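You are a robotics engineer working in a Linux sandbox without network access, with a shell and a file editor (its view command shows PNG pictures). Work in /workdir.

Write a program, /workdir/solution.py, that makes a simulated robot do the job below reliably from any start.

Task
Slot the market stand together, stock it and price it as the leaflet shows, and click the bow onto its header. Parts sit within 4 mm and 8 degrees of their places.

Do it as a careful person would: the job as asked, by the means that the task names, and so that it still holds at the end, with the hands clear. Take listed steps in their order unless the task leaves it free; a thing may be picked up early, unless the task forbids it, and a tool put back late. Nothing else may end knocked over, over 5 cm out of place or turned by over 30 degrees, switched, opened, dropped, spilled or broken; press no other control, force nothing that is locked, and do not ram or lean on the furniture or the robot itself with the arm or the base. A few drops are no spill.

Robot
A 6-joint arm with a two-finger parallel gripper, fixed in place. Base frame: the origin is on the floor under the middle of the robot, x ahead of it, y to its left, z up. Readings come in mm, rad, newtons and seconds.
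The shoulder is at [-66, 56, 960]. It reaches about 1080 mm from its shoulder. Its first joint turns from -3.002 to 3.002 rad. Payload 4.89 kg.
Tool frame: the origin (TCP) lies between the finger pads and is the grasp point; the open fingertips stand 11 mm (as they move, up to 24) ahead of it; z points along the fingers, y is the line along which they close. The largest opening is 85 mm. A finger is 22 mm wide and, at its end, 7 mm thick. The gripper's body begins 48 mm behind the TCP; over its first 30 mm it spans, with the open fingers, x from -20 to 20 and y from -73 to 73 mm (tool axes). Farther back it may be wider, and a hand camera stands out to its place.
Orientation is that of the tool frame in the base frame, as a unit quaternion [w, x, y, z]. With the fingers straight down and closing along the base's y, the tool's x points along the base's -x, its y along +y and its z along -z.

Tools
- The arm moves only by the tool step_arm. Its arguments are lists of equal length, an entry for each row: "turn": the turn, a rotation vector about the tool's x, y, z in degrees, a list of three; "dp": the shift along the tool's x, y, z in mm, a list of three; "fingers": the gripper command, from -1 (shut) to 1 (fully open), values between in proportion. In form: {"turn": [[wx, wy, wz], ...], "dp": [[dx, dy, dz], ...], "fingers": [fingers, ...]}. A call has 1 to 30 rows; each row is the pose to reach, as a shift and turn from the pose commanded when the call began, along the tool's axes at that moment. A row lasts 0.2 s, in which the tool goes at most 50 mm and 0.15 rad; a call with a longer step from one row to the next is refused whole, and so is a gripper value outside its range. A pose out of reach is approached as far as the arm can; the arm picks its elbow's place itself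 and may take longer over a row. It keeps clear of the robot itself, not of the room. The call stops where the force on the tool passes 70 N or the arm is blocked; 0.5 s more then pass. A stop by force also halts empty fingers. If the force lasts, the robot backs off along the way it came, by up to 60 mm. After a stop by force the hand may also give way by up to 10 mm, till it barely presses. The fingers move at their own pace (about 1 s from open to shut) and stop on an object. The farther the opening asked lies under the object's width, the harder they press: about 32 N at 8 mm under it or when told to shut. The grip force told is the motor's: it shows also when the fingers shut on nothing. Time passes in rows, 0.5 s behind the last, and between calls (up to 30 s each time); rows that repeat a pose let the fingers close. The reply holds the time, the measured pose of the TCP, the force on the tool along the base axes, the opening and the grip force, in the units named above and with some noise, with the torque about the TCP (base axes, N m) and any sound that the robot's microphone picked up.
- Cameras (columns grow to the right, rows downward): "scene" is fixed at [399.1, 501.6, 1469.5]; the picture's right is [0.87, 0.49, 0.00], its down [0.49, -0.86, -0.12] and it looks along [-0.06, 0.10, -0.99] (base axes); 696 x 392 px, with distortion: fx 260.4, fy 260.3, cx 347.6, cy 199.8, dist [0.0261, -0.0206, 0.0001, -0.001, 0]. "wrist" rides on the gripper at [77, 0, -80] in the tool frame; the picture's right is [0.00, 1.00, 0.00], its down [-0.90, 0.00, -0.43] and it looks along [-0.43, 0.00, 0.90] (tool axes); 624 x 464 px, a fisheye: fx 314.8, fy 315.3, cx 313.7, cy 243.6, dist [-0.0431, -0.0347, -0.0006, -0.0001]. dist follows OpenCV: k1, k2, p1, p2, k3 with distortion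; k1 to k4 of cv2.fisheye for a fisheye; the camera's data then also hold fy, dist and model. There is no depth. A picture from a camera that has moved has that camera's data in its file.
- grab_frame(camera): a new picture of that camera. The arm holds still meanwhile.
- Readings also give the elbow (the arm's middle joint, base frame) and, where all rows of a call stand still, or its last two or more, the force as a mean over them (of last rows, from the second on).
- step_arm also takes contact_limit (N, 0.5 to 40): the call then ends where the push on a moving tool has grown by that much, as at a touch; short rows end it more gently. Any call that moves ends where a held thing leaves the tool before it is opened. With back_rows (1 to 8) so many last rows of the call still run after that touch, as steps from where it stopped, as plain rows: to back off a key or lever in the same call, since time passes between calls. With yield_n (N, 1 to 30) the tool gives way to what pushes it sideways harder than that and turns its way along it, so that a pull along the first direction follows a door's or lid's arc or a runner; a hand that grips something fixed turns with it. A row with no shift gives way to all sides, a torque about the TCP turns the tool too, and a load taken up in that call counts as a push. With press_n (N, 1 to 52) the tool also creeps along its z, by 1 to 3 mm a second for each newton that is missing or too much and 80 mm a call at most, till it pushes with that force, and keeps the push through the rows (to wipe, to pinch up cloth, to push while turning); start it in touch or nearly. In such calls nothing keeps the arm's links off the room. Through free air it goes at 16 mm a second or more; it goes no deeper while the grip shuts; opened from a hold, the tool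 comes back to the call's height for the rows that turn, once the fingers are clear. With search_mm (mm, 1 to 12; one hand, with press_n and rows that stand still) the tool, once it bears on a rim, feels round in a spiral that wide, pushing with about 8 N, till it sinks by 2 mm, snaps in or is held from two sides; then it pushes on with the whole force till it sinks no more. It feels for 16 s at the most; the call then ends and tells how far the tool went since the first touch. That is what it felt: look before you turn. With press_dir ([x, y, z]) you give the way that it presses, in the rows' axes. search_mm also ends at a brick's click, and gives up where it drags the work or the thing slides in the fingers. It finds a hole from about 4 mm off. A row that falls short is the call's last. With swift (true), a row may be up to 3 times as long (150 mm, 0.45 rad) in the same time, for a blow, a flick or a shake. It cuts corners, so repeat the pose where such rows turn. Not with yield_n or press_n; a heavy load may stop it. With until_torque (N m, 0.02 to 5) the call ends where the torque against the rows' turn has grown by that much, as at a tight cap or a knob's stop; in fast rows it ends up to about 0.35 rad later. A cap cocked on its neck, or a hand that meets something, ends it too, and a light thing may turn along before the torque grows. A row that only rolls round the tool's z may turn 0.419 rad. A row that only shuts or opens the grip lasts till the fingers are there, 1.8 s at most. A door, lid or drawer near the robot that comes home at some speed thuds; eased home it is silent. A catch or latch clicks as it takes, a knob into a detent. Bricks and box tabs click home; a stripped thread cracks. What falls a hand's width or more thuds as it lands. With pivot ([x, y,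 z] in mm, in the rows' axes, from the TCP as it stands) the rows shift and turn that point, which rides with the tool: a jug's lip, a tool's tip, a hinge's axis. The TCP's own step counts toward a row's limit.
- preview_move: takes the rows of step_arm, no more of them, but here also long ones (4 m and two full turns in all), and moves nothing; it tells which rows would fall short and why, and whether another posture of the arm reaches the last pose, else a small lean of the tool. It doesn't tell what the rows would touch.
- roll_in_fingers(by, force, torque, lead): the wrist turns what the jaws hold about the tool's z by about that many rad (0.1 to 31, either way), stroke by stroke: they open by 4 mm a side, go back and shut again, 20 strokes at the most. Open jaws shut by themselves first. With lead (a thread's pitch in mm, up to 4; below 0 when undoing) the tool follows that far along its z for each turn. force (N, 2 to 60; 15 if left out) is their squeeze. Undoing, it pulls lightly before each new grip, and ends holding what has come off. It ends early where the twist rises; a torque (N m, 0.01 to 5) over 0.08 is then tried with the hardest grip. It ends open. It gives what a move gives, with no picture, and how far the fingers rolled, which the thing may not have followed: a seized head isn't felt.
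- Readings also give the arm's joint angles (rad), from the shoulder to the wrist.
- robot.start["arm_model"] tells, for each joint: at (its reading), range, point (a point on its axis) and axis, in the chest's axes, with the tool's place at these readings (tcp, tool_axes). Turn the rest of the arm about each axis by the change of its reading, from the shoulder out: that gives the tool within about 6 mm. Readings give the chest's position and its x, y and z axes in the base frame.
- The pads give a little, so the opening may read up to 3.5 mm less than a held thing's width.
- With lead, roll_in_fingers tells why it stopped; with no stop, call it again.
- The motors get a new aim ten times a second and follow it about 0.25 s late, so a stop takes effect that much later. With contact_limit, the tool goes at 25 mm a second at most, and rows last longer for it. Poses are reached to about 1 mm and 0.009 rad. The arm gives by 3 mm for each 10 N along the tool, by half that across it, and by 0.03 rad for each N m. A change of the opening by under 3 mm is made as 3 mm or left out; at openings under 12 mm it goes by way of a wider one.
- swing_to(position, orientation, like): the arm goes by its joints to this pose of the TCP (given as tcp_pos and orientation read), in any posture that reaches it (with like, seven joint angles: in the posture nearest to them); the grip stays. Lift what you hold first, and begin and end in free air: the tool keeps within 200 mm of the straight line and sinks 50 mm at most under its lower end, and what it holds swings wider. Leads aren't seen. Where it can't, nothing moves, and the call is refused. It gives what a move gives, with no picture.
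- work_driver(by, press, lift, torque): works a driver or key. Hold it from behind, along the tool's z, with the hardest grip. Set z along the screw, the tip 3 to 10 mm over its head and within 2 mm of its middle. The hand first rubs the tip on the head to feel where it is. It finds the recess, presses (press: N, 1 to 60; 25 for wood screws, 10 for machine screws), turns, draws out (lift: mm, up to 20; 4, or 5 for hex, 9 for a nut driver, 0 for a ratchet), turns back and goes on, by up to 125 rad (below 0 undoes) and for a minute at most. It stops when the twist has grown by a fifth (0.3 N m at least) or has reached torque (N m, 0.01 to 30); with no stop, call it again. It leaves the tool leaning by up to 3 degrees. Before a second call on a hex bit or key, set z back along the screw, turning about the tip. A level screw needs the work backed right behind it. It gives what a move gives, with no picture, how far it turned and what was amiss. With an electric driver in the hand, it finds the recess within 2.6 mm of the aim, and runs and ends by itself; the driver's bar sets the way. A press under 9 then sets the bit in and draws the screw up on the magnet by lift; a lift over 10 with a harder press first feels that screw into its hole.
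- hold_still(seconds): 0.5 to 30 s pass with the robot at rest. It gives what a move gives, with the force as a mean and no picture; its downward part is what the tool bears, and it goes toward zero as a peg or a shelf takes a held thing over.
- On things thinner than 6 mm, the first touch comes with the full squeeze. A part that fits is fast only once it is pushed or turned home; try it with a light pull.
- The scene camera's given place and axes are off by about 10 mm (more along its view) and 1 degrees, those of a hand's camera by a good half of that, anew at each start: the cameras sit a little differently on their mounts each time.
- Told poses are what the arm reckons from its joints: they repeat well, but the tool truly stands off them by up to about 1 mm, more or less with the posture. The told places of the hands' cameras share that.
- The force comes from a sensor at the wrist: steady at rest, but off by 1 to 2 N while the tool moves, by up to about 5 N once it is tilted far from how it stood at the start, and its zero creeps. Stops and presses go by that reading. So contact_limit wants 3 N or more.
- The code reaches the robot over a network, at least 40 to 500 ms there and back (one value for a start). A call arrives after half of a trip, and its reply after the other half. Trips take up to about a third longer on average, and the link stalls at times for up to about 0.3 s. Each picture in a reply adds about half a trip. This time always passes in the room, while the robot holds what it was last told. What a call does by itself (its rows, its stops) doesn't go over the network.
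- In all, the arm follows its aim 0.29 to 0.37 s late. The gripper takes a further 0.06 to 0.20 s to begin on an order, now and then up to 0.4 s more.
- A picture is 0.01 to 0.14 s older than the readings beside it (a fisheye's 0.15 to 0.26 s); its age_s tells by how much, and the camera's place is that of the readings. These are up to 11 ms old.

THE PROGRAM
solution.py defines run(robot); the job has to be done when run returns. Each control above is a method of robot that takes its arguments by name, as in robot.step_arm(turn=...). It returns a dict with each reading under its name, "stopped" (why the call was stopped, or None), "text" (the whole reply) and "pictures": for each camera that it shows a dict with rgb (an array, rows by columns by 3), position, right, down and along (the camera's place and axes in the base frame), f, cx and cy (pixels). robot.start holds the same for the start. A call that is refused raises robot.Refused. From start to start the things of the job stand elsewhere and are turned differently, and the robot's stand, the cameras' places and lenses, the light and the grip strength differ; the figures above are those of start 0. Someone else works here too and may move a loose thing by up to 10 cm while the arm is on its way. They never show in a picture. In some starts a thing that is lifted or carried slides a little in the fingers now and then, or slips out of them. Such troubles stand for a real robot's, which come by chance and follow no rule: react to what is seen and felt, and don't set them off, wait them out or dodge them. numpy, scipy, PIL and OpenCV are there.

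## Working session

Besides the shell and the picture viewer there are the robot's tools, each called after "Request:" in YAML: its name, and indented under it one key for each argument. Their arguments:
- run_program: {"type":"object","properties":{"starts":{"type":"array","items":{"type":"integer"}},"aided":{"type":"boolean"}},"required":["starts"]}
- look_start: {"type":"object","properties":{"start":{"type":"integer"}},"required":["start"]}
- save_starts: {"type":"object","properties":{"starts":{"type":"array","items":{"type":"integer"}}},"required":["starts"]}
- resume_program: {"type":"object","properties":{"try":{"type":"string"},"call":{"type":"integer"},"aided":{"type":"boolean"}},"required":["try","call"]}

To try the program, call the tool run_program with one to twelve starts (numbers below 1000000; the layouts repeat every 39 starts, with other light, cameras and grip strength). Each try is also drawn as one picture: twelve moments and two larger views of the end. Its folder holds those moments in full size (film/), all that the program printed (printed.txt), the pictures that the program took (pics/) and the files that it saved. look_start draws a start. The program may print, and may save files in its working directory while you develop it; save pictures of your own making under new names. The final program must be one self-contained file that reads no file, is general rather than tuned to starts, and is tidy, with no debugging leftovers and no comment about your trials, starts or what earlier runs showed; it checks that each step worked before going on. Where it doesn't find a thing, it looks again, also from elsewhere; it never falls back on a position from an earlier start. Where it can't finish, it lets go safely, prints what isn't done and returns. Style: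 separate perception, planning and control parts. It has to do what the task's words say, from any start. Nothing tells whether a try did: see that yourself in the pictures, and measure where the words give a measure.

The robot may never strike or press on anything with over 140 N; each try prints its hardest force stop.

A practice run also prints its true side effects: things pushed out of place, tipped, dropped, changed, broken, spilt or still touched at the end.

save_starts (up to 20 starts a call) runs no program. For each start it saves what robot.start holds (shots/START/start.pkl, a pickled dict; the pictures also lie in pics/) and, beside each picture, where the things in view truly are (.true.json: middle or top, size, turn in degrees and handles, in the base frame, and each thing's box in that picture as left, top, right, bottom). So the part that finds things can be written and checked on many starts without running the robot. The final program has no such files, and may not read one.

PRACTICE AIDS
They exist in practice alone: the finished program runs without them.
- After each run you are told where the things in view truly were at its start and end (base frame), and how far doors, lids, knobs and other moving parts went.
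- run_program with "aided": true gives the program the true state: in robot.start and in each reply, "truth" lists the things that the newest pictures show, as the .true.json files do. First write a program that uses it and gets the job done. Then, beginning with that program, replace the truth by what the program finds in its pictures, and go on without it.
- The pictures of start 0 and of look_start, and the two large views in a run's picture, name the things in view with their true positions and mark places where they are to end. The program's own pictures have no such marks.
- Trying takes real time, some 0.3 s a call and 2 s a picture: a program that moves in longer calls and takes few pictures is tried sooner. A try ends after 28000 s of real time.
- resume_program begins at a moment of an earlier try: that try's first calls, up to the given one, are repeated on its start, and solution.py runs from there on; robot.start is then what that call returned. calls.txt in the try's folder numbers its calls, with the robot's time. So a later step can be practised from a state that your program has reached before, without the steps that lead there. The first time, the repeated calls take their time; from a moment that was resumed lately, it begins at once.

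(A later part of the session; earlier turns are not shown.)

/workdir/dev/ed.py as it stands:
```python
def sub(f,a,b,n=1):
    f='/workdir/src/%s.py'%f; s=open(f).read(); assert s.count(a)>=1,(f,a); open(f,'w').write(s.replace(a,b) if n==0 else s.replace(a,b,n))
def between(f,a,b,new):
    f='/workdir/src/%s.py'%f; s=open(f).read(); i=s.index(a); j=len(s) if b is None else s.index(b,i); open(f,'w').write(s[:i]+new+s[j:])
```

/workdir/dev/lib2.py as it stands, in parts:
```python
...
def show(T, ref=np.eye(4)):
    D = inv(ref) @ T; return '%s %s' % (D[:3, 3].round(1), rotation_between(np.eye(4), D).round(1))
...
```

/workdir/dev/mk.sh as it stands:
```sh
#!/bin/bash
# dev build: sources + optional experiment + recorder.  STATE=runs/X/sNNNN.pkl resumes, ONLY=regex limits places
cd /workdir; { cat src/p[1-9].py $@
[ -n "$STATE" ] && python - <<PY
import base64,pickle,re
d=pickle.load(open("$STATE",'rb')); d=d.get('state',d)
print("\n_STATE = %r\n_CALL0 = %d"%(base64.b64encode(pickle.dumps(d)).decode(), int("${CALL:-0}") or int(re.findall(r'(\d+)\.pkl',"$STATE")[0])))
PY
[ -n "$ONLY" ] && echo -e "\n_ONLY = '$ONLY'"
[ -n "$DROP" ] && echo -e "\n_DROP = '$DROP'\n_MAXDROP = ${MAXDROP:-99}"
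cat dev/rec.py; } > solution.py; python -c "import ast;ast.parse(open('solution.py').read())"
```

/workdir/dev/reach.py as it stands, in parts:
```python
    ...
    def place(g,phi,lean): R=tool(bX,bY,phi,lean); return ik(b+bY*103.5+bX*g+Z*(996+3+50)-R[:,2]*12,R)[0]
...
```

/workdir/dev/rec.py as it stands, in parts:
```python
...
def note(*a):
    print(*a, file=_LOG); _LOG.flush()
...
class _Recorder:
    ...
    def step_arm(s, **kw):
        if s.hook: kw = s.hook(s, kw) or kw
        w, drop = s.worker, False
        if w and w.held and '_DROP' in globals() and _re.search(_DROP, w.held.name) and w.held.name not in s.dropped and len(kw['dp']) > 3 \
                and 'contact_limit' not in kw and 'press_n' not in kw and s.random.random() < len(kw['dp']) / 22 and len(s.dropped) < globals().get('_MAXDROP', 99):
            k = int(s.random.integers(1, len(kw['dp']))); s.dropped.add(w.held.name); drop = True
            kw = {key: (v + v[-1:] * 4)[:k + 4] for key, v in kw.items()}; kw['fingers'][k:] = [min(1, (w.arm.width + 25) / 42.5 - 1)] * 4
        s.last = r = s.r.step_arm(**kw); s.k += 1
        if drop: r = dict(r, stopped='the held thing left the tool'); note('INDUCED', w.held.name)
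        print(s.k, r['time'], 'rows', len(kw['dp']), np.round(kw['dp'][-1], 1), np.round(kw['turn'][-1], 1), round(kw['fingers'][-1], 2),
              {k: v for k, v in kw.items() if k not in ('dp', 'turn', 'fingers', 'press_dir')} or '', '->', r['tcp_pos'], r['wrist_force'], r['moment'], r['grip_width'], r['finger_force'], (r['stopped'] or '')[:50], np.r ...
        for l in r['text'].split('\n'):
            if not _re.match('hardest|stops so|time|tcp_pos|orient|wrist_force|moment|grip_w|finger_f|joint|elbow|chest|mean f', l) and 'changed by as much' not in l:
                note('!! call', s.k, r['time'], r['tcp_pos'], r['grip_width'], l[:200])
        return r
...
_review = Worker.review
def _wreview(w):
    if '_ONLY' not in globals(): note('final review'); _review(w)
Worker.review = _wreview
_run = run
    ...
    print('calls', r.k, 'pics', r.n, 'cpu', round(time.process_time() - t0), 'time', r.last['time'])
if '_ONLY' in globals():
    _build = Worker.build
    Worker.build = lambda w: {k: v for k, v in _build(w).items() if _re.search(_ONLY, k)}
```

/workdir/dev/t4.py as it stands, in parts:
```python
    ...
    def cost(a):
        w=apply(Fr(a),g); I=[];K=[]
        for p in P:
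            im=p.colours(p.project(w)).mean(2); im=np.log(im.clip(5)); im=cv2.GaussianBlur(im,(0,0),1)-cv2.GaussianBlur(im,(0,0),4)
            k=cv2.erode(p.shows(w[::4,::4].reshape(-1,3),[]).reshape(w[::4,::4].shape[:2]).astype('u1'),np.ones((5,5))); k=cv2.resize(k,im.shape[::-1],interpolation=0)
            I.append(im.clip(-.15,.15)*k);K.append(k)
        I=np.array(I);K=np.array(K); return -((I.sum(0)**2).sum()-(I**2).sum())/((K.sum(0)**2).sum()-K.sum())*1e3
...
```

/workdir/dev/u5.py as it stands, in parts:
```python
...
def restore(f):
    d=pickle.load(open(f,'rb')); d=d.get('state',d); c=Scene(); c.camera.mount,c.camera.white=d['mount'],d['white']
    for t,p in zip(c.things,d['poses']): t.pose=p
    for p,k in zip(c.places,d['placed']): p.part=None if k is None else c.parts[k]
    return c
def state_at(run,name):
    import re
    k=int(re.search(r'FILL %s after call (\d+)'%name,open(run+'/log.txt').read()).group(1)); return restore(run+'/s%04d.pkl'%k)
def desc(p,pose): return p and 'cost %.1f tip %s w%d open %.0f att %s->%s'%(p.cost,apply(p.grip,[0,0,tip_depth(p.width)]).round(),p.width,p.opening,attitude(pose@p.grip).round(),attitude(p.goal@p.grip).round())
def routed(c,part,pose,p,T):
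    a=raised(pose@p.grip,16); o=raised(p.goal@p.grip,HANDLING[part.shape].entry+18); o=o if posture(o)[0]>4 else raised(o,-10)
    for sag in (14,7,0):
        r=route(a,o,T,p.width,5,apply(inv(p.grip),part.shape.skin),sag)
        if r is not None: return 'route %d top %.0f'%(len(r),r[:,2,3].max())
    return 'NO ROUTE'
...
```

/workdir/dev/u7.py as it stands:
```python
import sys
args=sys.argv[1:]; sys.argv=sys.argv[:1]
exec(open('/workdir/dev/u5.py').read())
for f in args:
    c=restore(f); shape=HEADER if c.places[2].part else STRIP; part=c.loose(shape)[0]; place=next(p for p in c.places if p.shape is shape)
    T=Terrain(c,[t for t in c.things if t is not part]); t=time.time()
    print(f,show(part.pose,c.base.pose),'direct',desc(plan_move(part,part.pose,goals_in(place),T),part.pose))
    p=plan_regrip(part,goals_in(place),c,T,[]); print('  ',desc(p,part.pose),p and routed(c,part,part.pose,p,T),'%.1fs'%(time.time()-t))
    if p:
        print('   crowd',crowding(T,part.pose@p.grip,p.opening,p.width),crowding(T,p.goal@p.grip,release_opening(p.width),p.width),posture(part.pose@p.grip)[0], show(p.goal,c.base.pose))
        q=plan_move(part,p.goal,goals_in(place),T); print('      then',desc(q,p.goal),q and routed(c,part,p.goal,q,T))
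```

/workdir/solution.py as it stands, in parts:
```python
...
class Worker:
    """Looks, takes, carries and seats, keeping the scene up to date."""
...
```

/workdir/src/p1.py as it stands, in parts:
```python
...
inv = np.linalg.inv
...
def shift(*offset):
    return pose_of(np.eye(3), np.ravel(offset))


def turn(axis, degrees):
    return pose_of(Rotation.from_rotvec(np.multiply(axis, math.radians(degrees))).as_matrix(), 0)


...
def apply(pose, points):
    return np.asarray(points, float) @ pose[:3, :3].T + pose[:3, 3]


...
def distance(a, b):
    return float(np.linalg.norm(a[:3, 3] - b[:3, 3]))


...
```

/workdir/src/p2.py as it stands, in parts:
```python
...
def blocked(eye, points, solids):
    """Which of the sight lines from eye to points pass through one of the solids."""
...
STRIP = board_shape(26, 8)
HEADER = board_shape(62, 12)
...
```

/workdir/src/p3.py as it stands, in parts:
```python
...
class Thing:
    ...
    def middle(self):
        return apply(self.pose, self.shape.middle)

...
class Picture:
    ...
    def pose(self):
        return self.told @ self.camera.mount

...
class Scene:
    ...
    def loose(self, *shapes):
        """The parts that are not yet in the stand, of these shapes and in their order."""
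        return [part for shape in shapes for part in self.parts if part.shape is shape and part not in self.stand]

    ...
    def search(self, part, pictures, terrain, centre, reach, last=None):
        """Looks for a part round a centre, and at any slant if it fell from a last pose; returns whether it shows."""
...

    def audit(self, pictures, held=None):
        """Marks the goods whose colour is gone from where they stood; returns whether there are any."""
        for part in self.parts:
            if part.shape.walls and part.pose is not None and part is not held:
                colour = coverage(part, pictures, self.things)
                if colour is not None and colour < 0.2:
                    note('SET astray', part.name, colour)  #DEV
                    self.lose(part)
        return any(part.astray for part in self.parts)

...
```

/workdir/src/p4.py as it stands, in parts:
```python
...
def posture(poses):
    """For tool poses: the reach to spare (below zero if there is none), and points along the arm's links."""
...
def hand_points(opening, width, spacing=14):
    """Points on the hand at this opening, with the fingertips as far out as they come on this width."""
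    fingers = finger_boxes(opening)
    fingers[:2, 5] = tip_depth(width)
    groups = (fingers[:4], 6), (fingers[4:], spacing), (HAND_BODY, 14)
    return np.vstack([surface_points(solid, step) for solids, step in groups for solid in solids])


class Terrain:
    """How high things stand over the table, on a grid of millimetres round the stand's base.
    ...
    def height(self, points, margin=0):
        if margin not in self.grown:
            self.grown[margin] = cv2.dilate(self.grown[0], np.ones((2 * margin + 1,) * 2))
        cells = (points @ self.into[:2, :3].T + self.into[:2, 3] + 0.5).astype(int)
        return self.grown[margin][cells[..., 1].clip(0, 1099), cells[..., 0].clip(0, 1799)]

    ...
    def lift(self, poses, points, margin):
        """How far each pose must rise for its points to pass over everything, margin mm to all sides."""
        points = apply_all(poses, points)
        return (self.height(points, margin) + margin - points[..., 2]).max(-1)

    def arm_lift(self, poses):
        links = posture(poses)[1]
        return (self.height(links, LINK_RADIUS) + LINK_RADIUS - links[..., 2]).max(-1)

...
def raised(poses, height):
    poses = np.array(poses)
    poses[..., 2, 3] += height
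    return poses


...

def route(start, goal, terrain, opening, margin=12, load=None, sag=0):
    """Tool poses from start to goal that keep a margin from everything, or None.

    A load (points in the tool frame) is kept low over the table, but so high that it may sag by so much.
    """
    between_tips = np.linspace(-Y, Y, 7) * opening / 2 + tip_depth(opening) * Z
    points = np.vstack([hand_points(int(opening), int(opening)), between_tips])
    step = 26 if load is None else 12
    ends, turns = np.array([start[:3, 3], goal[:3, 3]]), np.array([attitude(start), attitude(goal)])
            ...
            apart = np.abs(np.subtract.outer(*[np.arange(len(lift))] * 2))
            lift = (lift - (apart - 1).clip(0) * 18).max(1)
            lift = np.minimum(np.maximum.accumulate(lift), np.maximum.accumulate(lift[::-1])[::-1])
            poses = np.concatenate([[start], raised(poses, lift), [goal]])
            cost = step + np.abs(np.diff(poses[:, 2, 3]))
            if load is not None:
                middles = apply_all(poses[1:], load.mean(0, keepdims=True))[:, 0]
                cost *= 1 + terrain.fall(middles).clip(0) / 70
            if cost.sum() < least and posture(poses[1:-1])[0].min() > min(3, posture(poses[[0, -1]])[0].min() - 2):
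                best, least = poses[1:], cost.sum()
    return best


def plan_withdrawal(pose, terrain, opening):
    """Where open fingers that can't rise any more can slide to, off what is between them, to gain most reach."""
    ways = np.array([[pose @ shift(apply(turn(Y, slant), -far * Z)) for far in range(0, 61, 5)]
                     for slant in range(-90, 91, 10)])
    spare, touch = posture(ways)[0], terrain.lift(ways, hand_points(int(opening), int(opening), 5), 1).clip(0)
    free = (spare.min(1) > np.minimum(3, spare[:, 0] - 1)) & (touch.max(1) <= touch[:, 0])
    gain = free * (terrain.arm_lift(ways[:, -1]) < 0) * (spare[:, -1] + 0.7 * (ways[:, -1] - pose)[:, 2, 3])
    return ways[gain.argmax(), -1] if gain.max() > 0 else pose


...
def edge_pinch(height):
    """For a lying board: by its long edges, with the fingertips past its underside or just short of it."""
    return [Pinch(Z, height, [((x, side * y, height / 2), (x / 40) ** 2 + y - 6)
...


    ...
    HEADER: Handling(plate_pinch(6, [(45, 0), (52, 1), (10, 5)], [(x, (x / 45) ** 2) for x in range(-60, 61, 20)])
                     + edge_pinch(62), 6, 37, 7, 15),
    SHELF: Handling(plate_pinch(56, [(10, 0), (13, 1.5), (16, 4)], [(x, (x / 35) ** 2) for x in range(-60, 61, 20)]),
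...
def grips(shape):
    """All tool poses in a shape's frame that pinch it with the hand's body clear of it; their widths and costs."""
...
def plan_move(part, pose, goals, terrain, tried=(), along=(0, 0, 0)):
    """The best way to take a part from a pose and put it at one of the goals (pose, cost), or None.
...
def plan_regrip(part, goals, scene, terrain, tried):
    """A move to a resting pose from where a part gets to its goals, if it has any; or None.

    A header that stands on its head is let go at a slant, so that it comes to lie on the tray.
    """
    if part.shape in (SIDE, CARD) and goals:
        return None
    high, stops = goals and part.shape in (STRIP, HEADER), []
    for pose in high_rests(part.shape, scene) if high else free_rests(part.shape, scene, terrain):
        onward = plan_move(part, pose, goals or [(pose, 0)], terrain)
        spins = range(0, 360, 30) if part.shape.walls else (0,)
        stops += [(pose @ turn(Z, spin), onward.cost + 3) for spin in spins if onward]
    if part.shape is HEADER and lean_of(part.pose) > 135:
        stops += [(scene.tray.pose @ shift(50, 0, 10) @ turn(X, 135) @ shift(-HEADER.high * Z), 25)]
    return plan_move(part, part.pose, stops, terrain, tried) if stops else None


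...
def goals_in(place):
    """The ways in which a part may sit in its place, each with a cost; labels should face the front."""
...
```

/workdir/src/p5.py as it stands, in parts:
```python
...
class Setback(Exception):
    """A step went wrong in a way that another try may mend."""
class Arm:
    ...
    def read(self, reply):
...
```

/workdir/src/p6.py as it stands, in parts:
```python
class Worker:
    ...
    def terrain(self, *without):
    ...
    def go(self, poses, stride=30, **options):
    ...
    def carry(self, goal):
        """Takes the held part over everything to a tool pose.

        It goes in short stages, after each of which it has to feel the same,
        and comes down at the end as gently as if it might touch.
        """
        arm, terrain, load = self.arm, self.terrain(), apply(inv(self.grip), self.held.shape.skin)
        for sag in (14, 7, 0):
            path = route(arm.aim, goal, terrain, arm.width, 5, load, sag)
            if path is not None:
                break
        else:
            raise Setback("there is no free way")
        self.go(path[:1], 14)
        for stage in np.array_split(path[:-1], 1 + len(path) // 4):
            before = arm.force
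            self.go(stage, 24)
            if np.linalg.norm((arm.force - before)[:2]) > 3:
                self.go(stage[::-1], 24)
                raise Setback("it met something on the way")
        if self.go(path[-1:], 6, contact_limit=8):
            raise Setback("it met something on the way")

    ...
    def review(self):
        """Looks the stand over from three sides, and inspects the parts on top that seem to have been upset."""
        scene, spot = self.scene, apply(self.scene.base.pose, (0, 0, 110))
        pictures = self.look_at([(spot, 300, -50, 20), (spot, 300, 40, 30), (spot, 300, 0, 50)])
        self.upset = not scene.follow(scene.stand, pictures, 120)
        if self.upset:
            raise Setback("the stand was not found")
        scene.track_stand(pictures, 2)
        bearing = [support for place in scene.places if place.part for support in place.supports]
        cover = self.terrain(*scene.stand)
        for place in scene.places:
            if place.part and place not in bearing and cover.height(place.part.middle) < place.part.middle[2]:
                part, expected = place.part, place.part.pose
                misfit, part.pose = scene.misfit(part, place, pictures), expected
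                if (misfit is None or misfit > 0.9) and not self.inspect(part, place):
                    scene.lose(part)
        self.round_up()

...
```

```bash
cd /workdir && cat > dev/u8.py <<'EOF'
import sys
sys.argv=sys.argv[:1]
exec(open('/workdir/dev/u5.py').read())
c=restore('runs/063_start300133/s0922.pkl'); part=c.loose(HEADER)[0]; place=c.places[-2]
T=Terrain(c,[t for t in c.things if t is not part])
p=plan_regrip(part,goals_in(place),c,T,[])
load=apply(inv(p.grip),part.shape.skin); a=raised(part.pose@p.grip,16); o=raised(p.goal@p.grip,55)
pts=hand_points(62,62)
for n,q in (('start',a),('goal',o)):
    print(n,q[:3,3],T.lift(q,pts,5),T.lift(q,load,5),T.arm_lift(q),[round(posture(raised(q,h))[0]) for h in (0,50,100,150,200,250,300)])
print(show(c.leaflet.pose,c.base.pose), show(c.tray.pose,c.base.pose))
c=restore('runs/063_start300174/s0991.pkl'); part=c.loose(HEADER)[0]; place=c.places[-2]
T=Terrain(c,[t for t in c.things if t is not part])
print(desc(plan_move(part,part.pose,[(part.pose,0)],T),part.pose))
for tip in (135,-135):
    g=c.tray.pose @ shift(50, 0, 10) @ turn(X, tip) @ shift(-HEADER.high * Z)
    p=plan_move(part,part.pose,[(g,25)],T); print(tip,desc(p,part.pose),p and routed(c,part,part.pose,p,T))
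EOF
python3 dev/u8.py
```

```text
Traceback (most recent call last):
  File "/workdir/dev/u8.py", line 10, in <module>
    print(n,q[:3,3],T.lift(q,pts,5),T.lift(q,load,5),T.arm_lift(q),[round(posture(raised(q,h))[0]) for h in (0,50,100,150,200,250,300)])
                                                                    ~~~~~^^^^^^^^^^^^^^^^^^^^^^^^^
TypeError: type numpy.ndarray doesn't define __round__ method
```

```bash
cd /workdir && sed -i 's/round(posture(raised(q,h))\[0\])/int(posture(raised(q,h))[0])/' dev/u8.py && python3 dev/u8.py
```

```text
start [595.3 710.3 799.8] -13.539935232823495 286.4561007601376 -46.42080581359164 [33, 27, 18, 5, -9, -27, -47]
goal [252.6 706.4 974.7] -43.268062535317426 -50.00001669727385 -183.00596357409813 [109, 90, 67, 42, 15, -13, -45]
[-211.4  154.2    0. ] [ 0.   0.  -4.8] [308.6  13.9   0. ] [ 0.   0.  -4.6]
cost 0.5 tip [ 0.  0. 54.] w6 open 20 att [  0.  -0. -87.]->[  0.  -0. -87.]
135 None None
-135 cost 34.7 tip [-2.  0. 19.] w6 open 20 att [ 1. 15. 93.]->[41. 22. 76.] route 25 top 872
```

```bash
cd /workdir && python3 - <<'EOF'
exec(open('/workdir/dev/ed.py').read())
sub('p4','turn(X, 135) @ shift(-HEADER','turn(X, -135) @ shift(-HEADER')
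sub('p4','''def plan_withdrawal(''','''def plan_extraction(pose, terrain, load):
    """The nearest tool pose at the same height in which a load isn't under or against anything tall."""
    poses = np.array([shift(apply(turn(Z, yaw), far * X)) @ pose
                      for far in range(0, 91, 15) for yaw in range(0, 360, 20)])
    return poses[(terrain.lift(poses, load, 8) > 150).argmin()]


def plan_withdrawal(''')
sub('p6','''        for sag in (14, 7, 0):
            path = route(arm.aim, goal, terrain, arm.width, 5, load, sag)
            if path is not None:
                break
        else:
            raise Setback("there is no free way")
        self.go(path[:1], 14)
''','''        for start, sag in itertools.product((arm.aim, plan_extraction(arm.aim, terrain, load)), (14, 7, 0)):
            path = route(start, goal, terrain, arm.width, 5, load, sag)
            if path is not None:
                break
        if path is None or distance(start, arm.aim) > 1 and self.go([start], 6, contact_limit=5):
            raise Setback("there is no free way")
        self.go(path[:1], 14)
''')
s=open('dev/u5.py').read()
s=s.replace('''    for sag in (14,7,0):
        r=route(a,o''','''    for a,sag in itertools.product((a,plan_extraction(a,T,apply(inv(p.grip),part.shape.skin))),(14,7,0)):
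        r=route(a,o''')
open('dev/u5.py','w').write(s)
EOF
time python3 dev/u7.py runs/063_start300133/s0922.pkl runs/063_start300174/s0991.pkl; tail -3 runs/063_start300133/calls.txt runs/063_start300174/calls.txt
```

```text
runs/063_start300133/s0922.pkl [119.1 183.6   4.8] [-90.5   1.   -0.2] direct None
   cost 26.2 tip [37. -3. 31.] w62 open 76 att [-0. 21. 91.]->[ -7. -19. -69.] NO ROUTE 9.0s
   crowd 0.0 2.2 35.3131462879287 [-52.6  20.4 140. ] [  -0.1  127.2 -127.2]
      then cost 14.2 tip [ 0.  0. 36.] w6 open 64 att [ 86. -28. -72.]->[  0.  -0. 102.] route 60 top 1081
runs/063_start300174/s0991.pkl [210.7 164.9  70.7] [-179.6    7.9   -0.3] direct None
   cost 34.7 tip [-2.  0. 19.] w6 open 20 att [ 1. 15. 93.]->[41. 22. 76.] route 25 top 872 2.4s
   crowd 0.0 0.0 27.036512324306386 [356.2  13.1  53.8] [-134.9    6.2   -2.6]
      then None None
real	0m12.330s
user	0m12.429s
sys	0m0.104s
tail: option used in invalid context -- 3
```

```bash
cd /workdir && cat > dev/u8.py <<'EOF'
import sys,inspect
sys.argv=sys.argv[:1]
exec(open('/workdir/dev/u5.py').read())
c=restore('runs/063_start300133/s0922.pkl'); part=c.loose(HEADER)[0]; place=c.places[-2]
T=Terrain(c,[t for t in c.things if t is not part])
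p=plan_regrip(part,goals_in(place),c,T,[])
load=apply(inv(p.grip),part.shape.skin); a=raised(part.pose@p.grip,16); o=raised(p.goal@p.grip,55)
e=plan_extraction(a,T,load); print('extr',apply(inv(c.base.pose),e[:3,3])-apply(inv(c.base.pose),a[:3,3]),T.lift(e,load,5))
s=open('src/p4.py').read(); s=s[s.index('def route('):s.index('def plan_extraction')]
s=s.replace("            if cost.sum() < least and","            LOG.append((int(posture(poses[1:-1])[0].min()),aside,share,out,before,after,int(poses[:,2,3].max()),int(posture(poses[1:-1])[0].argmin()),len(poses)))\n            if cost.sum() < least and")
LOG=[]; exec(s); route(e,o,T,62,5,load,0)
for l in sorted(LOG)[::-1][:8]: print(l)
EOF
python3 dev/u8.py
```

```text
extr [22.9 19.4  0. ] -11.051268680299358
(0, 200, 0.5, 0, 0, 1, 1051, 0, 91)
(0, 200, 0.5, 0, 0, 0, 1037, 0, 69)
(0, 200, 0.5, -50, 0, 1, 1038, 0, 94)
(0, 200, 0.5, -50, 0, 0, 1033, 0, 72)
(0, 0, 0, -50, 0, 0, 1039, 0, 63)
(0, 0, 0, -50, 0, 0, 1039, 0, 63)
(-1, 200, 0.5, 50, 0, 0, 1043, 0, 66)
(-2, 200, 0.5, -110, 0, 1, 1027, 0, 98)
```

```bash
cd /workdir && tail -n 2 runs/063_start300174/calls.txt; STATE=runs/063_start300174/s0991.pkl bash dev/mk.sh
```

```text
990 1761.3 s step_arm
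991 1763.8 s step_arm
```

Request:
resume_program:
  try: "063_start300174"
  call: 991

```text
start 300174: the program crashed; ended at 1764 s after 0 calls; force stops 0; side effects: none; picture: runs/064_start300174/film.png
truly, at the start (base frame, mm): plywood stand base middle [436.0, 703.0, 769.0], turned -44.0 degrees; stepped side middle [568.0, 581.0, 884.0], turned -50.0 degrees; stepped side middle [591.0, 553.0, 884.0], turned -50.0 degrees; pink header board middle [781.0, 593.0, 799.0], turned -50.0 degrees; teal name strip middle [759.0, 575.0, 781.0], turned -50.0 degrees; white stand shelf middle [159.0, 837.0, 783.0], turned -43.0 degrees; pink bath fizzer middle [631.0, 438.0, 790.0], turned -50.0 degrees; blue bath fizzer middle [671.0, 390.0, 790.0], turned -50.0 degrees; yellow bath fizzer middle [591.0, 485.0, 790.0], turned -50.0 degrees; yellow price card middle [582.0, 409.0, 792.0], turned -50.0 degrees; white stand shelf middle [217.0, 899.0, 783.0], turned -43.0 degrees; green votive candle middle [722.0, 433.0, 793.0], turned -50.0 degrees; orange votive candle middle [641.0, 527.0, 793.0], turned -50.0 degrees; purple votive candle middle [682.0, 480.0, 793.0], turned -50.0 degrees; green price card middle [619.0, 366.0, 792.0], turned -50.0 degrees; white stand shelf middle [275.0, 961.0, 783.0], turned -43.0 degrees
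truly, at the end (base frame, mm): plywood stand base middle [412.0, 677.0, 769.0], turned -44.0 degrees; stepped side middle [491.0, 599.0, 883.0], turned -44.0 degrees; stepped side middle [331.0, 755.0, 883.0], turned -44.0 degrees; pink header board middle [679.0, 649.0, 799.0], turned -49.0 degrees; teal name strip middle [339.0, 602.0, 794.0], turned -44.0 degrees; white stand shelf middle [366.0, 632.0, 815.0], turned -44.0 degrees; pink bath fizzer middle [310.0, 687.0, 835.0], turned 20.0 degrees; blue bath fizzer middle [348.0, 650.0, 835.0], turned 16.0 degrees; yellow bath fizzer middle [385.0, 613.0, 835.0], turned -14.0 degrees; yellow price card middle [417.0, 572.0, 836.0], turned -44.0 degrees; white stand shelf middle [410.0, 676.0, 850.0], turned -44.0 degrees; green votive candle middle [354.0, 731.0, 872.0], turned -43.0 degrees; orange votive candle middle [391.0, 693.0, 872.0], turned -45.0 degrees; purple votive candle middle [427.0, 658.0, 872.0], turned -44.0 degrees; green price card middle [461.0, 616.0, 871.0], turned -45.0 degrees; white stand shelf middle [453.0, 721.0, 885.0], turned -44.0 degrees
Traceback (most recent call last):
  File "solution.py", line 2294, in run
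    t0 = time.process_time(); r = _Recorder(robot)
                                  ~~~~~~~~~^^^^^^^
  File "solution.py", line 2241, in __init__
    s.dropped = set(); s.random = np.random.default_rng(int(abs(robot.start['pictures']['wrist']['position'][0]) * 1000))
                                                                ~~~~~~~~~~~~~~~~~~~~~~~^^^^^^^^^
KeyError: 'wrist'
```

```bash
cd /workdir; sed -i "s/np.random.default_rng(int(abs(robot.start\['pictures'\]\['wrist'\]\['position'\]\[0\]) \* 1000))/np.random.default_rng()/" dev/rec.py; grep -n default_rng dev/rec.py; STATE=runs/063_start300174/s0991.pkl bash dev/mk.sh; uptime
```

```text
15:        s.dropped = set(); s.random = np.random.default_rng()
 10:15:14 up  2:22,  0 users,  load average: 0.07, 0.08, 0.09
```

Request:
resume_program:
  try: "063_start300174"
  call: 991

```text
start 300174: the program ran to its end; ended at 3140 s after 739 calls; force stops 0; side effects: none; picture: runs/065_start300174/film.png
truly, at the start (base frame, mm): plywood stand base middle [436.0, 703.0, 769.0], turned -44.0 degrees; stepped side middle [568.0, 581.0, 884.0], turned -50.0 degrees; stepped side middle [591.0, 553.0, 884.0], turned -50.0 degrees; pink header board middle [781.0, 593.0, 799.0], turned -50.0 degrees; teal name strip middle [759.0, 575.0, 781.0], turned -50.0 degrees; white stand shelf middle [159.0, 837.0, 783.0], turned -43.0 degrees; pink bath fizzer middle [631.0, 438.0, 790.0], turned -50.0 degrees; blue bath fizzer middle [671.0, 390.0, 790.0], turned -50.0 degrees; yellow bath fizzer middle [591.0, 485.0, 790.0], turned -50.0 degrees; yellow price card middle [582.0, 409.0, 792.0], turned -50.0 degrees; white stand shelf middle [217.0, 899.0, 783.0], turned -43.0 degrees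; green votive candle middle [722.0, 433.0, 793.0], turned -50.0 degrees; orange votive candle middle [641.0, 527.0, 793.0], turned -50.0 degrees; purple votive candle middle [682.0, 480.0, 793.0], turned -50.0 degrees; green price card middle [619.0, 366.0, 792.0], turned -50.0 degrees; white stand shelf middle [275.0, 961.0, 783.0], turned -43.0 degrees
truly, at the end (base frame, mm): plywood stand base middle [412.0, 678.0, 769.0], turned -44.0 degrees; stepped side middle [492.0, 600.0, 883.0], turned -44.0 degrees; stepped side middle [332.0, 756.0, 883.0], turned -44.0 degrees; pink header board middle [484.0, 752.0, 992.0], turned -44.0 degrees; teal name strip middle [340.0, 603.0, 794.0], turned -44.0 degrees; white stand shelf middle [368.0, 633.0, 815.0], turned -44.0 degrees; pink bath fizzer middle [312.0, 688.0, 835.0], turned 20.0 degrees; blue bath fizzer middle [350.0, 651.0, 835.0], turned 16.0 degrees; yellow bath fizzer middle [387.0, 614.0, 835.0], turned -14.0 degrees; yellow price card middle [419.0, 573.0, 836.0], turned -44.0 degrees; white stand shelf middle [411.0, 677.0, 850.0], turned -44.0 degrees; green votive candle middle [356.0, 732.0, 872.0], turned -43.0 degrees; orange votive candle middle [392.0, 694.0, 872.0], turned -45.0 degrees; purple votive candle middle [429.0, 659.0, 872.0], turned -44.0 degrees; green price card middle [461.0, 617.0, 871.0], turned -45.0 degrees; white stand shelf middle [454.0, 721.0, 885.0], turned -44.0 degrees
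calls 1730 pics 141 cpu 111 time 3140.1
```

```bash
cd /workdir; grep -vE "^   pic|misfit|follow" runs/065_start300174/log.txt | cut -c1-170 | head -70
```

```text
FILL header after call 991
  confirm header 0.03 0.08 [-0.1  0.3  0. ] [ 0.   0.  -0.2]
  search header 0.64 0.84 [-108.7   94.1   70.2] [-179.9   -0.6   -0.1]
  confirm header 0.06 0.08 [ 0.6 -2.7 -0. ] [-1.   0.   0.4]
  search header 0.60 0.84 [-109.    93.8   70.9] [-179.7   -0.5   -0.2]
  confirm header 0.03 0.08 [-0.   0.2 -0. ] [ 0.  -0.  -0.2]
  search header 0.62 0.85 [-108.6   93.9   70.4] [-179.8   -0.6   -0. ]
  confirm header 0.05 0.08 [ 0.1 -2.6 -0. ] [-1.  -0.   0.4]
  search header 0.59 0.84 [-108.9   93.9   70.7] [-179.7   -0.5   -0.1]
MOVE header cost 34.7 [-2.  0. 19.] 0.0 20.0 [41. 22. 76.]
  confirm header 0.59 0.86 [0.3 0.2 0.1] [ 0.   0.5 -0.1]
  confirm header 0.58 0.87 [-0.1 -0.5  0. ] [-0.1  0.2 -0.1]
  confirm header 0.51 0.85 [-0.1  0.3  0. ] [0.1 0.  0. ]
  gripped header 6.1 [-0.1 -0.3 -0.1] [-0.1 -0.1 -0.1]
  in hand 0.42 [ 0.1  0.5 -0.2] [ 0.1 -0.   0.1] 0.42 0.46 0.40 0.30
  in hand 0.54 [-0.   0.6  0.2] [ 0.1 -0.1  0.2] 0.54 0.54
SET it does not sit right
  confirm header 0.04 0.0 [ 0.8 -0.6 -0. ] [-0.1 -0.   0.1]
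  search header 0.76 0.88 [49.2  7.1 10.9] [89.   1.7  1.8]
  confirm header 0.03 0.0 [-0.1 -0.9 -0. ] [-0.3 -0.  -0.1]
  search header 0.70 0.83 [49.4  6.9 11.1] [89.1  1.8  1.7]
MOVE header cost 23.1 [-60.  -1.  31.] 0.0 76.0 [ -0.  -0. -69.]
  confirm header 0.91 0.86 [-1.1 -0.5  0.6] [ 0.9 -0.   0.2]
  confirm header 0.94 None [-0.  -0.1  0.1] [ 0.1 -0.  -0.1]
  confirm header 0.94 0.87 [-0. -0. -0.] [0.1 0.  0. ]
  gripped header 62.1 [ 0.1 -0.5 -0.4] [-0.2  0.  -0.2]
  in hand 0.92 [ 0.2 -0.2 -0.4] [ 0.  -0.   0.3] 0.92 0.92
  in hand 0.82 [ 0.1 -0.1 -0.1] [ 0. -0.  0.] 0.82 0.82
SET it does not sit right
  confirm header 0.04 0.0 [-0.4 -0.3 -0. ] [-0.2 -0.  -0. ]
  search header 0.75 0.87 [-357.9  -73.5  140.2] [89.1  4.2  4.3]
  confirm header 0.06 0.0 [ 0.  -0.2 -0. ] [-0.1 -0.   0. ]
  search header 0.70 0.86 [-357.7  -73.4  140.4] [88.9  4.2  4.3]
MOVE header cost 15.3 [-4.  0. 37.] -21.0 64.43762574361725 [  6.  29. 101.]
  confirm header 0.80 0.81 [-0.2  0.4 -0.6] [ 0.7  0.2 -0.1]
SET astray orange candle 0.04740732467076033
SET things have been moved
  confirm header 0.04 0.0 [ 0.3 -0.5 -0. ] [-0.2  0.   0. ]
  search header 0.74 0.87 [-357.8  -73.4  140.1] [88.9  4.2  4.3]
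  confirm header 0.05 0.0 [-0.2 -0.3 -0. ] [-0.2  0.   0. ]
  search header 0.72 0.86 [-357.8  -73.5  140.6] [89.2  4.2  4.3]
  search orange candle 0.00 0.00 0.0
  search orange candle 0.00 0.00 0.0
  search orange candle 0.00 0.00 0.0
MOVE header cost 15.4 [-4.  0. 37.] -21.0 64.43762574361725 [  6.  29. -79.]
  confirm header 0.72 0.77 [-0.6  0.2 -0.3] [ 0.6  0.1 -0.2]
  confirm header 0.72 0.79 [-0.1 -0.   0.2] [ 0.1  0.  -0. ]
  confirm header 0.71 0.78 [0.1 0.1 0.1] [-0.1 -0.1  0.1]
  gripped header 6.1 [-0.4  0.5 -0.3] [ 0.  -0.1 -0.2]
  in hand 0.73 [ 2.7 -0.5  8.2] [-0.1  0.2  0.2] 0.23 0.73 0.07 0.07
  in hand 0.57 [-0.   0.3 -0.1] [0.1 0.1 0.1] 0.57 0.64
  confirm right side 0.80 None [ 0.  -0.5  0. ] [-0. -0.  0.]
  confirm left side 0.00 None [0. 0. 0.] [-0.  0. -0.]
  place moved [-0.1 -1.   0. ] [0.  0.  0.2]
  seat 0 left 17.1 [-0.2  1.3 -0.1]
    wiggle 13.2 [-1.3 -0.4  0.6]
    wiggle 8.5 [-1.8 -0.4  2.2]
    firm 5.3 [-0.2  1.   2.6]
SET it does not sit right
MOVE header cost 1.6 [-5.  0. 38.] 0 20.0 [  6.  34. -79.]
  confirm header 0.60 0.78 [-0.3 -0.6  0. ] [ 0.5 -0.  -0.2]
  confirm header 0.52 0.75 [ 0. -0. -0.] [0.1 0.  0. ]
  confirm header 0.55 0.77 [-0.1  0.   0. ] [-0. -0. -0.]
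  gripped header 6.1 [ 0.3  0.4 -0.4] [-0.   0.2  0. ]
  in hand 0.66 [-0.1 -0.1 -0.1] [-0.   0.1  0. ] 0.66 0.66
  in hand 0.65 [ 0.2 -0.3  0.5] [-0.1  0.2  0. ] 0.65 0.65
  confirm right side 0.71 None [ 0.  -0.3  0. ] [ 0. -0.  0.]
  confirm left side 0.00 None [ 0. -0.  0.] [0. 0. 0.]
  place moved [-0.3 -0.6  0. ] [0.  0.  0.1]
  seat 0 left 5.5 [-0.5  0.6  0.3]
```

```bash
cd /workdir && grep -vE "^   pic|follow|confirm|in hand|place moved" runs/065_start300174/log.txt | cut -c1-140 | awk 'NR>22' | grep -vE "misfit (name|pink f|blue f|yellow|green c|blue c|.*lotion)" | head -120
```

```text
  search orange candle 0.00 0.00 0.0
MOVE header cost 15.4 [-4.  0. 37.] -21.0 64.43762574361725 [  6.  29. -79.]
  gripped header 6.1 [-0.4  0.5 -0.3] [ 0.  -0.1 -0.2]
  seat 0 left 17.1 [-0.2  1.3 -0.1]
    wiggle 13.2 [-1.3 -0.4  0.6]
    wiggle 8.5 [-1.8 -0.4  2.2]
    firm 5.3 [-0.2  1.   2.6]
  misfit header 0.78 0.85 [1.5 0.6 5.2] [-0.1 -2.5  0.4]
  misfit header 0.77 0.83 [ 1.3 -0.2  5.9] [ 0.  -2.9  0. ]
SET it does not sit right
MOVE header cost 1.6 [-5.  0. 38.] 0 20.0 [  6.  34. -79.]
  gripped header 6.1 [ 0.3  0.4 -0.4] [-0.   0.2  0. ]
  seat 0 left 5.5 [-0.5  0.6  0.3]
    firm 5.2 [-0.1  1.1  2. ]
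  misfit header 0.79 0.85 [1.7 0.7 5.1] [-0.2 -2.3  0.5]
  misfit header 0.74 0.82 [ 1.4 -0.3  6.2] [ 0.  -2.9  0. ]
SET it does not sit right
MOVE header cost 1.8 [15.  0. 38.] 0 20.0 [  6.  35. -81.]
  gripped header 6.1 [ 0.2  0.1 -0.8] [-0.2 -0.  -0.1]
  seat 0 left -0.4 [-0.1  0.8  1.9]
    firm -0.4 [-0.5  0.6 12.1]
  misfit header 0.82 0.86 [0.1 0.1 0.2] [ 0.1  0.  -0.2]
FILL orange candle after call 1354
  search orange candle 0.00 0.00 0.0
  search orange candle 0.62 0.56 [-328.6  -95.3   87. ] [0.  0.  5.5]
  search orange candle 0.54 0.65 [-328.2  -96.4   88.3] [ -0.3  -0.5 -25.3]
  misfit orange candle 0.58 0.68 [ 0.1 -2.   1.2] [ -0.1  -0.4 -30.7]
FILL bow after call 1398
  search bow 0.48 0.99 [ 151.5 -106.6   14.4] [82.3 17.2  5.8]
  search bow 0.49 0.99 [ 151.8 -106.9   14.2] [80.2 15.6  5.3]
MOVE bow cost 3.6 [ 0. -8. 34.] 0 85 [ 64. -13.  11.]
  gripped bow 65.9 [ 0.1 -0.1 -1.6] [ 0.2  0.2 -0.3]
  seat 0 left 11.9 [-0.9  1.4  1. ]
  seat 1 left 11.7 [-0.8  1.3  0.7]
  seat 2 left 8.1 [-1.   1.6  0.7]
    wiggle 8.1 [-1.6  0.6  3.8]
    firm 7.1 [-1.3  1.5  1.2] click 0 0
    firm 6.8 [-0.1  2.1  1.4] click 0 0
    firm 6.2 [ 0.4  2.4 -1.2] click 0 10
    firm 6.2 [-0.7  1.5  1.4] click 0 -10
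    firm 4.8 [0.  2.2 1.4] click 0 20
    firm 6.3 [-3.7 -2.2  0.5] click 0 -20
  seat 3 left 14.5 [-2.7 -1.6 -2.4]
  seat 4 left 11.5 [-0.7  1.5  0.6]
  seat 5 left 11.5 [-1.1  1.2  0.6]
  seat 6 left 7.9 [-0.6  1.   0.4]
    wiggle 5.2 [0.1 1.7 2.4]
!! call 1514 2743.4 [480.0, 745.9, 1051.9] 78.1 heard: snap
    firm -0.1 [-1.5  0.7  1.6] click 0 0
  misfit bow 0.48 0.99 [-1.3 -0.5 -0.2] [  3.1   1.3 177.9]
final review
  misfit orange candle 0.67 0.68 [ 0.3 -2.2  0.6] [ -1.2  -0.9 -30.7]
  misfit purple candle 0.71 0.83 [-2.  -1.9  0.1] [-1.4  0.3  0.1]
  misfit bow 0.52 0.97 [-0.4  0.4  0.9] [  2.3  -0.2 177.8]
  search yellow card 0.50 0.62 [-218.3 -157.4   52.1] [5.7 0.3 5.2]
  search yellow card 0.65 0.77 [-218.5 -154.8   53. ] [9.4 0.5 5.3]
  search green card 0.56 0.78 [-223.6  -96.3   87.1] [4.7 0.2 5. ]
  search green card 0.61 0.83 [-223.8  -94.3   88.8] [8.  0.1 5. ]
  search blue card 0.63 0.96 [-231.5  -31.6  124. ] [9.4 1.4 5.1]
  search blue card 0.70 0.95 [-231.6  -31.   123.8] [10.   0.5  5.2]
FILL yellow card after call 1652
STRAIGHTEN yellow card lean 9.5 4 [15. -2. 98.]
FILL green card after call 1666
MOVE green card cost 0.6 [ 0.  0. 33.] 0 16.0 [  0.  -0. -82.]
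  gripped green card 1.9 [-0.5 -0.6 -0.1] [-0.1  0.2 -0.1]
  seat 0 left 1.9 [0.  0.6 2.4]
    firm 1.9 [0.1 0.7 2.1]
FILL blue card after call 1698
STRAIGHTEN blue card lean 10.0 4 [15. -2. 97.]
final review
  misfit orange candle 0.67 0.67 [ 0.6 -2.4  0.6] [ -1.3  -0.7 -30.7]
  misfit purple candle 0.72 0.83 [-1.6 -1.9 -0. ] [-1.5  0.3  0.1]
  misfit bow 0.47 0.97 [ 0.3 -1.1  0.5] [ -0.4   1.4 178.3]
```

```bash
cd /workdir && grep -n "def coverage" -A16 src/p3.py; grep -n "def shows" -A16 src/p3.py; grep -n "^class Thing" -A38 src/p3.py
```

```text
286:def coverage(thing, pictures, things):
287-    """How much of the thing, where it should show, has its colour; None if it shows too little."""
288-    spots, others = apply(thing.pose, thing.shape.spots[thing.shape.coloured]), [t for t in things if t is not thing]
289-    seen = np.concatenate([likeness(picture.colours(picture.project(spots)[None])[0] / picture.camera.white,
290-                                    thing.colour)[picture.shows(spots, others)] for picture in pictures])
291-    return float(seen.mean()) if len(seen) > len(spots) / 3 else None
292-
293-
294-def price_upright(pose, pictures):
295-    """Turns a lying card in its plane till its price, which is printed above its middle, is the right way up."""
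296-    spots = np.array([(x, 0, z) for x in range(-16, 17, 2) for z in range(4, 45, 2)])
297-    poses = [pose @ shift(CARD.middle) @ turn(Y, spin) @ shift(-CARD.middle) for spin in range(0, 360, 90)]
298-    return max(poses, key=lambda trial: sum(picture.colours(picture.project(apply(trial, spots))[None])[0].mean(1)
299-                                            @ np.sign(CARD.middle[2] - spots[:, 2]) for picture in pictures))
300-
301-
302-def silhouette(picture, pose, hulls):
102:    def shows(self, points, things):
103-        """Which points are in the picture and hidden by neither the hand nor one of the things."""
104-        seen, eye = self.framed(self.project(points)), self.pose[:3, 3]
105-        screens = [(t.pose, t.shape.solids) for t in things if t.pose is not None]
106-        for pose, solids in screens + [(self.hand, self.fingers)]:
107-            into = inv(pose)
108-            seen[seen] = ~blocked(apply(into, eye), apply(into, points[seen]), solids)
109-        return seen
110-
111-
112-class Edges:
113-    """The colour edges that a picture has near a thing's outline, and how they tie to its pose."""
114-
115-    PEAKS = 4
116-
117-    def __init__(self, picture, thing, things, reach, pivot):
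118-        to_camera = inv(picture.pose) @ thing.pose
25:class Thing:
26-    """Something with a shape, and where it was last seen (None if nowhere); it is astray once it has left there."""
27-
28-    def __init__(self, name, shape, colour=None, pose=None):
29-        self.name, self.shape, self.colour, self.pose, self.astray = name, shape, colour, pose, False
30-
31-    @property
32-    def middle(self):
33-        return apply(self.pose, self.shape.middle)
34-
35-    @property
36-    def play(self):
37-        return np.array(PLAY[self.shape] if lean_of(self.pose) < 4 else LYING_PLAY, float)
38-
39-    @property
40-    def pivot(self):
41-        """An upright frame at the thing's middle."""
42-        return shift(self.middle) @ turn(Z, yaw_of(self.pose))
43-
44-
45-def tip_depth(opening):
46-    """How far the fingertips stand ahead of the TCP."""
47-    return math.sqrt(57.1 ** 2 - (opening / 2 - 5.2) ** 2) - 32.7
48-
49-
50-def finger_boxes(opening):
51-    """The two fingers in the tool frame: pad, rib, and the chains of boxes that stand for their links."""
52-    tip, half = tip_depth(opening), opening / 2
53-    one = [box(-11, 11, half, half + 7.5, tip - 38, tip), box(-7, 7, half, half + 14, tip - 40, tip - 6)]
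54-    for wide, start, end in ((19.5, (half + 7.5, tip - 44.5), (12.7, -77)),
55-                             (14, (half + 7.5, tip - 44.5), (half + 25.5, tip - 51)),
56-                             (14, (half + 25.5, tip - 51), (56 + 0.25 * min(half, 28), -64 - 0.55 * half))):
57-        one += [box(-wide, wide, y - 6.5, y + 6.5, z - 6.5, z + 8.5)
58-                for y, z in np.linspace(start, end, 2 + int(math.dist(start, end) / 10))]
59-    return np.array([[b[0], min(side * b[1], side * b[4]), b[2], b[3], max(side * b[1], side * b[4]), b[5], 0]
60-                     for b in one for side in (1, -1)])
61-
62-
63-class Camera:
```

```bash
cd /workdir && python3 - <<'EOF'
import glob,re
out=[]
for d in sorted(glob.glob('runs/0[4-6]*/log.txt')):
    t=open(d).read()
    if 'FILL header' not in t: continue
    t=t[t.index('FILL header'):]; t=t.split('FILL bow')[0]
    out.append(','.join(re.findall(r'firm (\S+)',t)))
print(' '.join(out))
exec(open('/workdir/dev/ed.py').read())
sub('p3','''            if part.shape.walls and part.pose is not None and part is not held:
''','''            if part.shape.walls and part.pose is not None and part is not held and not self.covered(part):
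''')
sub('p3','''    def audit(self''','''    def covered(self, part):
        """Whether a loose board lies over a part."""
        plumbs = [(apply(inv(board.pose), [part.middle + 80 * Z, part.middle]), board.shape.solids)
                  for board in self.loose(STRIP, HEADER) if board.pose is not None]
        return any(blocked(ends[0], ends[1:], solids)[0] for ends, solids in plumbs)

    def audit(self''')
sub('p6','''        cover = self.terrain(*scene.stand)
''','')
sub('p6','cover.height(place.part.middle) < place.part.middle[2]','not scene.covered(place.part)')
EOF
```

```text
header,header,header,left,right,-0.1,header header,header,header,left,right,-2.0,header header,header,header,left,right,-0.2,header tray,tray,tray,header,header,header,right,left,-1.7,header header,header,header,right,left,-3.6,header tray,tray,tray,tray,tray,tray header,header,header,right,left,-0.7,header header,header,header,right,left,-3.4,header header,header,header,right,left,0.2,header header,header,header,right,left,-2.9,header header,header,header,right,left,1.1,header header,header,header,right,left,-4.6,header tray,tray,tray,header,header,header,right,left,7.4,right,left,7.5,6.8,header,header,header,right,left,3.7,header,header,header,right,left,-1.2,header blue,blue,header,header,header,right,left,right,left,-5.3,header,header,header,header,header,header,header,name,name,middle,front,middle,middle,middle,right,left,right,left,right,left,right,left,middle,middle,front,front,front,header,header,header,middle,front,middle,back,middle,middle,middle,back,back,back,back,back,back,back,back,back,front,front,front,front,front,front,front,middle,middle,middle,middle,middle,middle,middle,left,left,left,left,left,left,right,right,right,right,right,right,tray,tray,tray header,header,header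,left,right,-1.4,header header,header,header,right,left,right,left,right,left,8.1,header header,header,header,left,right,-0.1,header header,header,header,right,left,-2.8,header header,header,header,right,left,9.8,right,left,9.8,9.8,9.6,right,left,9.8,-2.3,header header,header,header,right,left,-2.2,header header,header,header,left,right,-2.8,header header,header,header,right,left,-1.3,header header,header,header,right,left,-2.4,header header,header,header,right,left,-0.1,header header,header,header,right,left,0.2,header header,header,header,right,left,-3.5,header header,header,header,left,right,-0.4,header header,header,header,right,left,-3.0,header header,header,header,right,left,-2.6,header header,header,header,right,left,-2.3,header header,header,header,right,left,-1.3,header header,header,header,right,left,right,left,-1.6,header header,header,header,right,left,10.9,right,left,-1.0,header header,header,header,left,right,0.4,header header,header,header,right,left,-1.4,header header,header,header,right,left,-0.1,header header,header,header,right,left,-1.6,header header,header,header,left,right,0.3,header header,header,header,right,left,-2.6,header header,header,header,right,left,-2.6,header header,header,header,right,left,-0.0,header header,header,header,right,left,-1.5,header bow,bow,bow,bow,bow,bow,bow,tray,tray,tray,header,header,header,right,left,-1.1,header header,header,header,right,left,0.3,header header,header,header,right,left,right,left,-3.7,header header,header,header,right,left,-3.0,header header,header,header,left,right,-1.3,header header,header,header,right,left,-1.7,header header,header,header,left,right,3.3,header header,header,header,right,left,-0.6,header header,header,header,right,left,-2.9,header header,header,header,right,left,-0.1,header header,header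,header,right,left,header,header,yellow,header,header,header,right,left,-3.7,header header,header,header,right,left,-0.1,header header,header,header,right,left,0.6,header header,header,header,left,right,-1.2,header tray,tray,tray,header,header,header,right,left,right,left,1.6,header header,header,header,right,left,-2.1,header header,header,header,right,left,-2.0,header header,header,header,left,right,-2.8,header header,header,header,right,left,-2.1,header header,header,header,right,left,-0.4,header header,header,header,right,left,right,left,-5.8,header header,header,header,header,header,yellow,header,header,yellow header,header,header,header,header,yellow,header,header header,header,header,left,right,-1.4,header header,header,header,right,left,-2.9,header header,header,header,right,left,-2.9,header header,header,header,right,left,-1.1,header header,header,header,right,left,-2.5,header header,header,header,right,left,-2.7,header header,header,header,header,header,header,header,header,header,header,header,header,header,header,header,header,header,header,header,header,right,left,5.3,header,header,header,right,left,5.2,header,header,header,right,left,-0.4,header,orange
```

```bash
cd /workdir && cat > dev/u9.py <<'EOF'
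import sys
sys.argv=sys.argv[:1]
exec(open('/workdir/dev/u5.py').read())
import re
t=time.time(); grips(STRIP); grips(HEADER); print('grips',time.time()-t)
for run in sorted(glob.glob('runs/063*'))+sorted(glob.glob('runs/060*')):
    L=open(run+'/log.txt').read(); o=[]
    for name,shape in (('name strip',STRIP),('header',HEADER)):
        c=state_at(run,name); part=c.loose(shape)[0]; place=next(p for p in c.places if p.shape is shape)
        T=Terrain(c,[t for t in c.things if t is not part])
        p=plan_move(part,part.pose,goals_in(place),T); old=re.search(r'MOVE %s cost (\S+)'%name,L).group(1)
        s='%s old %s new %s w%s'%(name[-6:],old,p and '%.1f'%p.cost,p and p.width)
        if p is None or p.cost>9:
            q=plan_regrip(part,goals_in(place),c,T,[]); s+=' regrip %s'%(q and '%.1f'%q.cost)
        o.append(s)
    print(run[5:],' | '.join(o))
EOF
python3 dev/u9.py
```

```text
grips 2.4605607986450195
063_start200111  strip old 7.2 new 7.2 w6 | header old 1.3 new 1.3 w6
063_start200398  strip old 7.1 new 7.1 w6 | header old 1.5 new 1.5 w6
063_start300052  strip old 7.0 new 7.0 w6 | header old 1.3 new 1.3 w6
063_start300093  strip old 8.9 new 8.9 w6 | header old 4.0 new 4.0 w6
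063_start300133  strip old 8.8 new 8.8 w6 | header old 0.5 new 0.5 w6
063_start300174  strip old 8.8 new 8.8 w6 | header old 4.6 new 4.6 w6
063_start300217  strip old 8.9 new 8.9 w6 | header old 0.9 new 0.9 w6
063_start300258  strip old 8.8 new 8.8 w6 | header old 0.5 new 0.5 w6
063_start300298  strip old 8.8 new 8.8 w6 | header old 0.4 new 0.4 w6
063_start300316  strip old 8.9 new 8.9 w6 | header old 0.8 new 0.8 w6
063_start300341  strip old 8.9 new 8.9 w6 | header old 0.6 new 0.6 w6
063_start300385  strip old 8.8 new 8.8 w6 | header old 0.5 new 0.5 w6
060_start7025  strip old 8.8 new 8.8 w6 | header old 1.2 new 1.2 w6
060_start7066  strip old 8.0 new 8.0 w6 | header old 1.0 new 1.0 w6
060_start7106  strip old 8.9 new 8.9 w6 | header old 3.8 new 3.8 w6
060_start7146  strip old 8.8 new 8.8 w6 | header old 0.5 new 0.5 w6
060_start7186  strip old 8.9 new 8.9 w6 | header old 4.9 new 4.9 w6
060_start7233  strip old 8.9 new 8.9 w6 | header old 1.4 new 1.4 w6
060_start7275  strip old 8.9 new 8.9 w6 | header old 1.2 new 1.2 w6
060_start7316  strip old 8.9 new 8.9 w6 | header old 6.3 new 6.3 w6
060_start7356  strip old 8.8 new 8.8 w6 | header old 0.5 new 0.5 w6
060_start7402  strip old 9.6 new None wNone regrip None | header old 7.0 new None wNone regrip None
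060_start7443  strip old 8.9 new 8.9 w6 | header old 4.2 new 4.2 w6
060_start7484  strip old 9.0 new 9.0 w6 regrip None | header old 0.7 new 0.7 w6
```

```bash
cd /workdir && python3 - <<'EOF'
exec(open('/workdir/dev/ed.py').read())
sub('p4','+ edge_pinch(62), 6, 37, 7, 15)','+ edge_pinch(62), 6, 37, 5, 15)')
s=open('dev/rec.py').read()
s=s.replace("kw['fingers'][k:] = [min(1, (w.arm.width + 25) / 42.5 - 1)] * 4","kw['fingers'][k:] = [min(1, (w.arm.width + 25) / 42.5 - 1) if _re.search('header|strip', w.held.name) else kw['fingers'][0]] * 4")
s=s[:s.index("if '_ONLY' in globals():\n    _build")]+'''if '_ONLY' in globals():
    _build = Worker.build
    def _wbuild(w):
        w.scene.places = [p for p in w.scene.places if _re.search(_ONLY, p.name)]
        return _build(w)
    Worker.build = _wbuild
'''
s=s.replace("    if '_ONLY' not in globals(): note('final review'); _review(w)","    if '_ONLY' not in globals(): note('final review'); _review(w)\n    else: w.upset = False")
open('dev/rec.py','w').write(s)
EOF
ONLY='side|strip|front shelf|middle shelf|candle|header' DROP='header|strip|green candle' bash dev/mk.sh; tail -12 solution.py; cp -r src src_bak_065
```

```text
    import time, traceback
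    t0 = time.process_time(); r = _Recorder(robot)
    try: _run(r)
    except Exception: note(traceback.format_exc()); print(traceback.format_exc()[-500:])
    if r.worker: _pickle.dump(_state(r.worker), open('s%04d.pkl' % r.k, 'wb'))
    print('calls', r.k, 'pics', r.n, 'cpu', round(time.process_time() - t0), 'time', r.last['time'])
if '_ONLY' in globals():
    _build = Worker.build
    def _wbuild(w):
        w.scene.places = [p for p in w.scene.places if _re.search(_ONLY, p.name)]
        return _build(w)
    Worker.build = _wbuild
```

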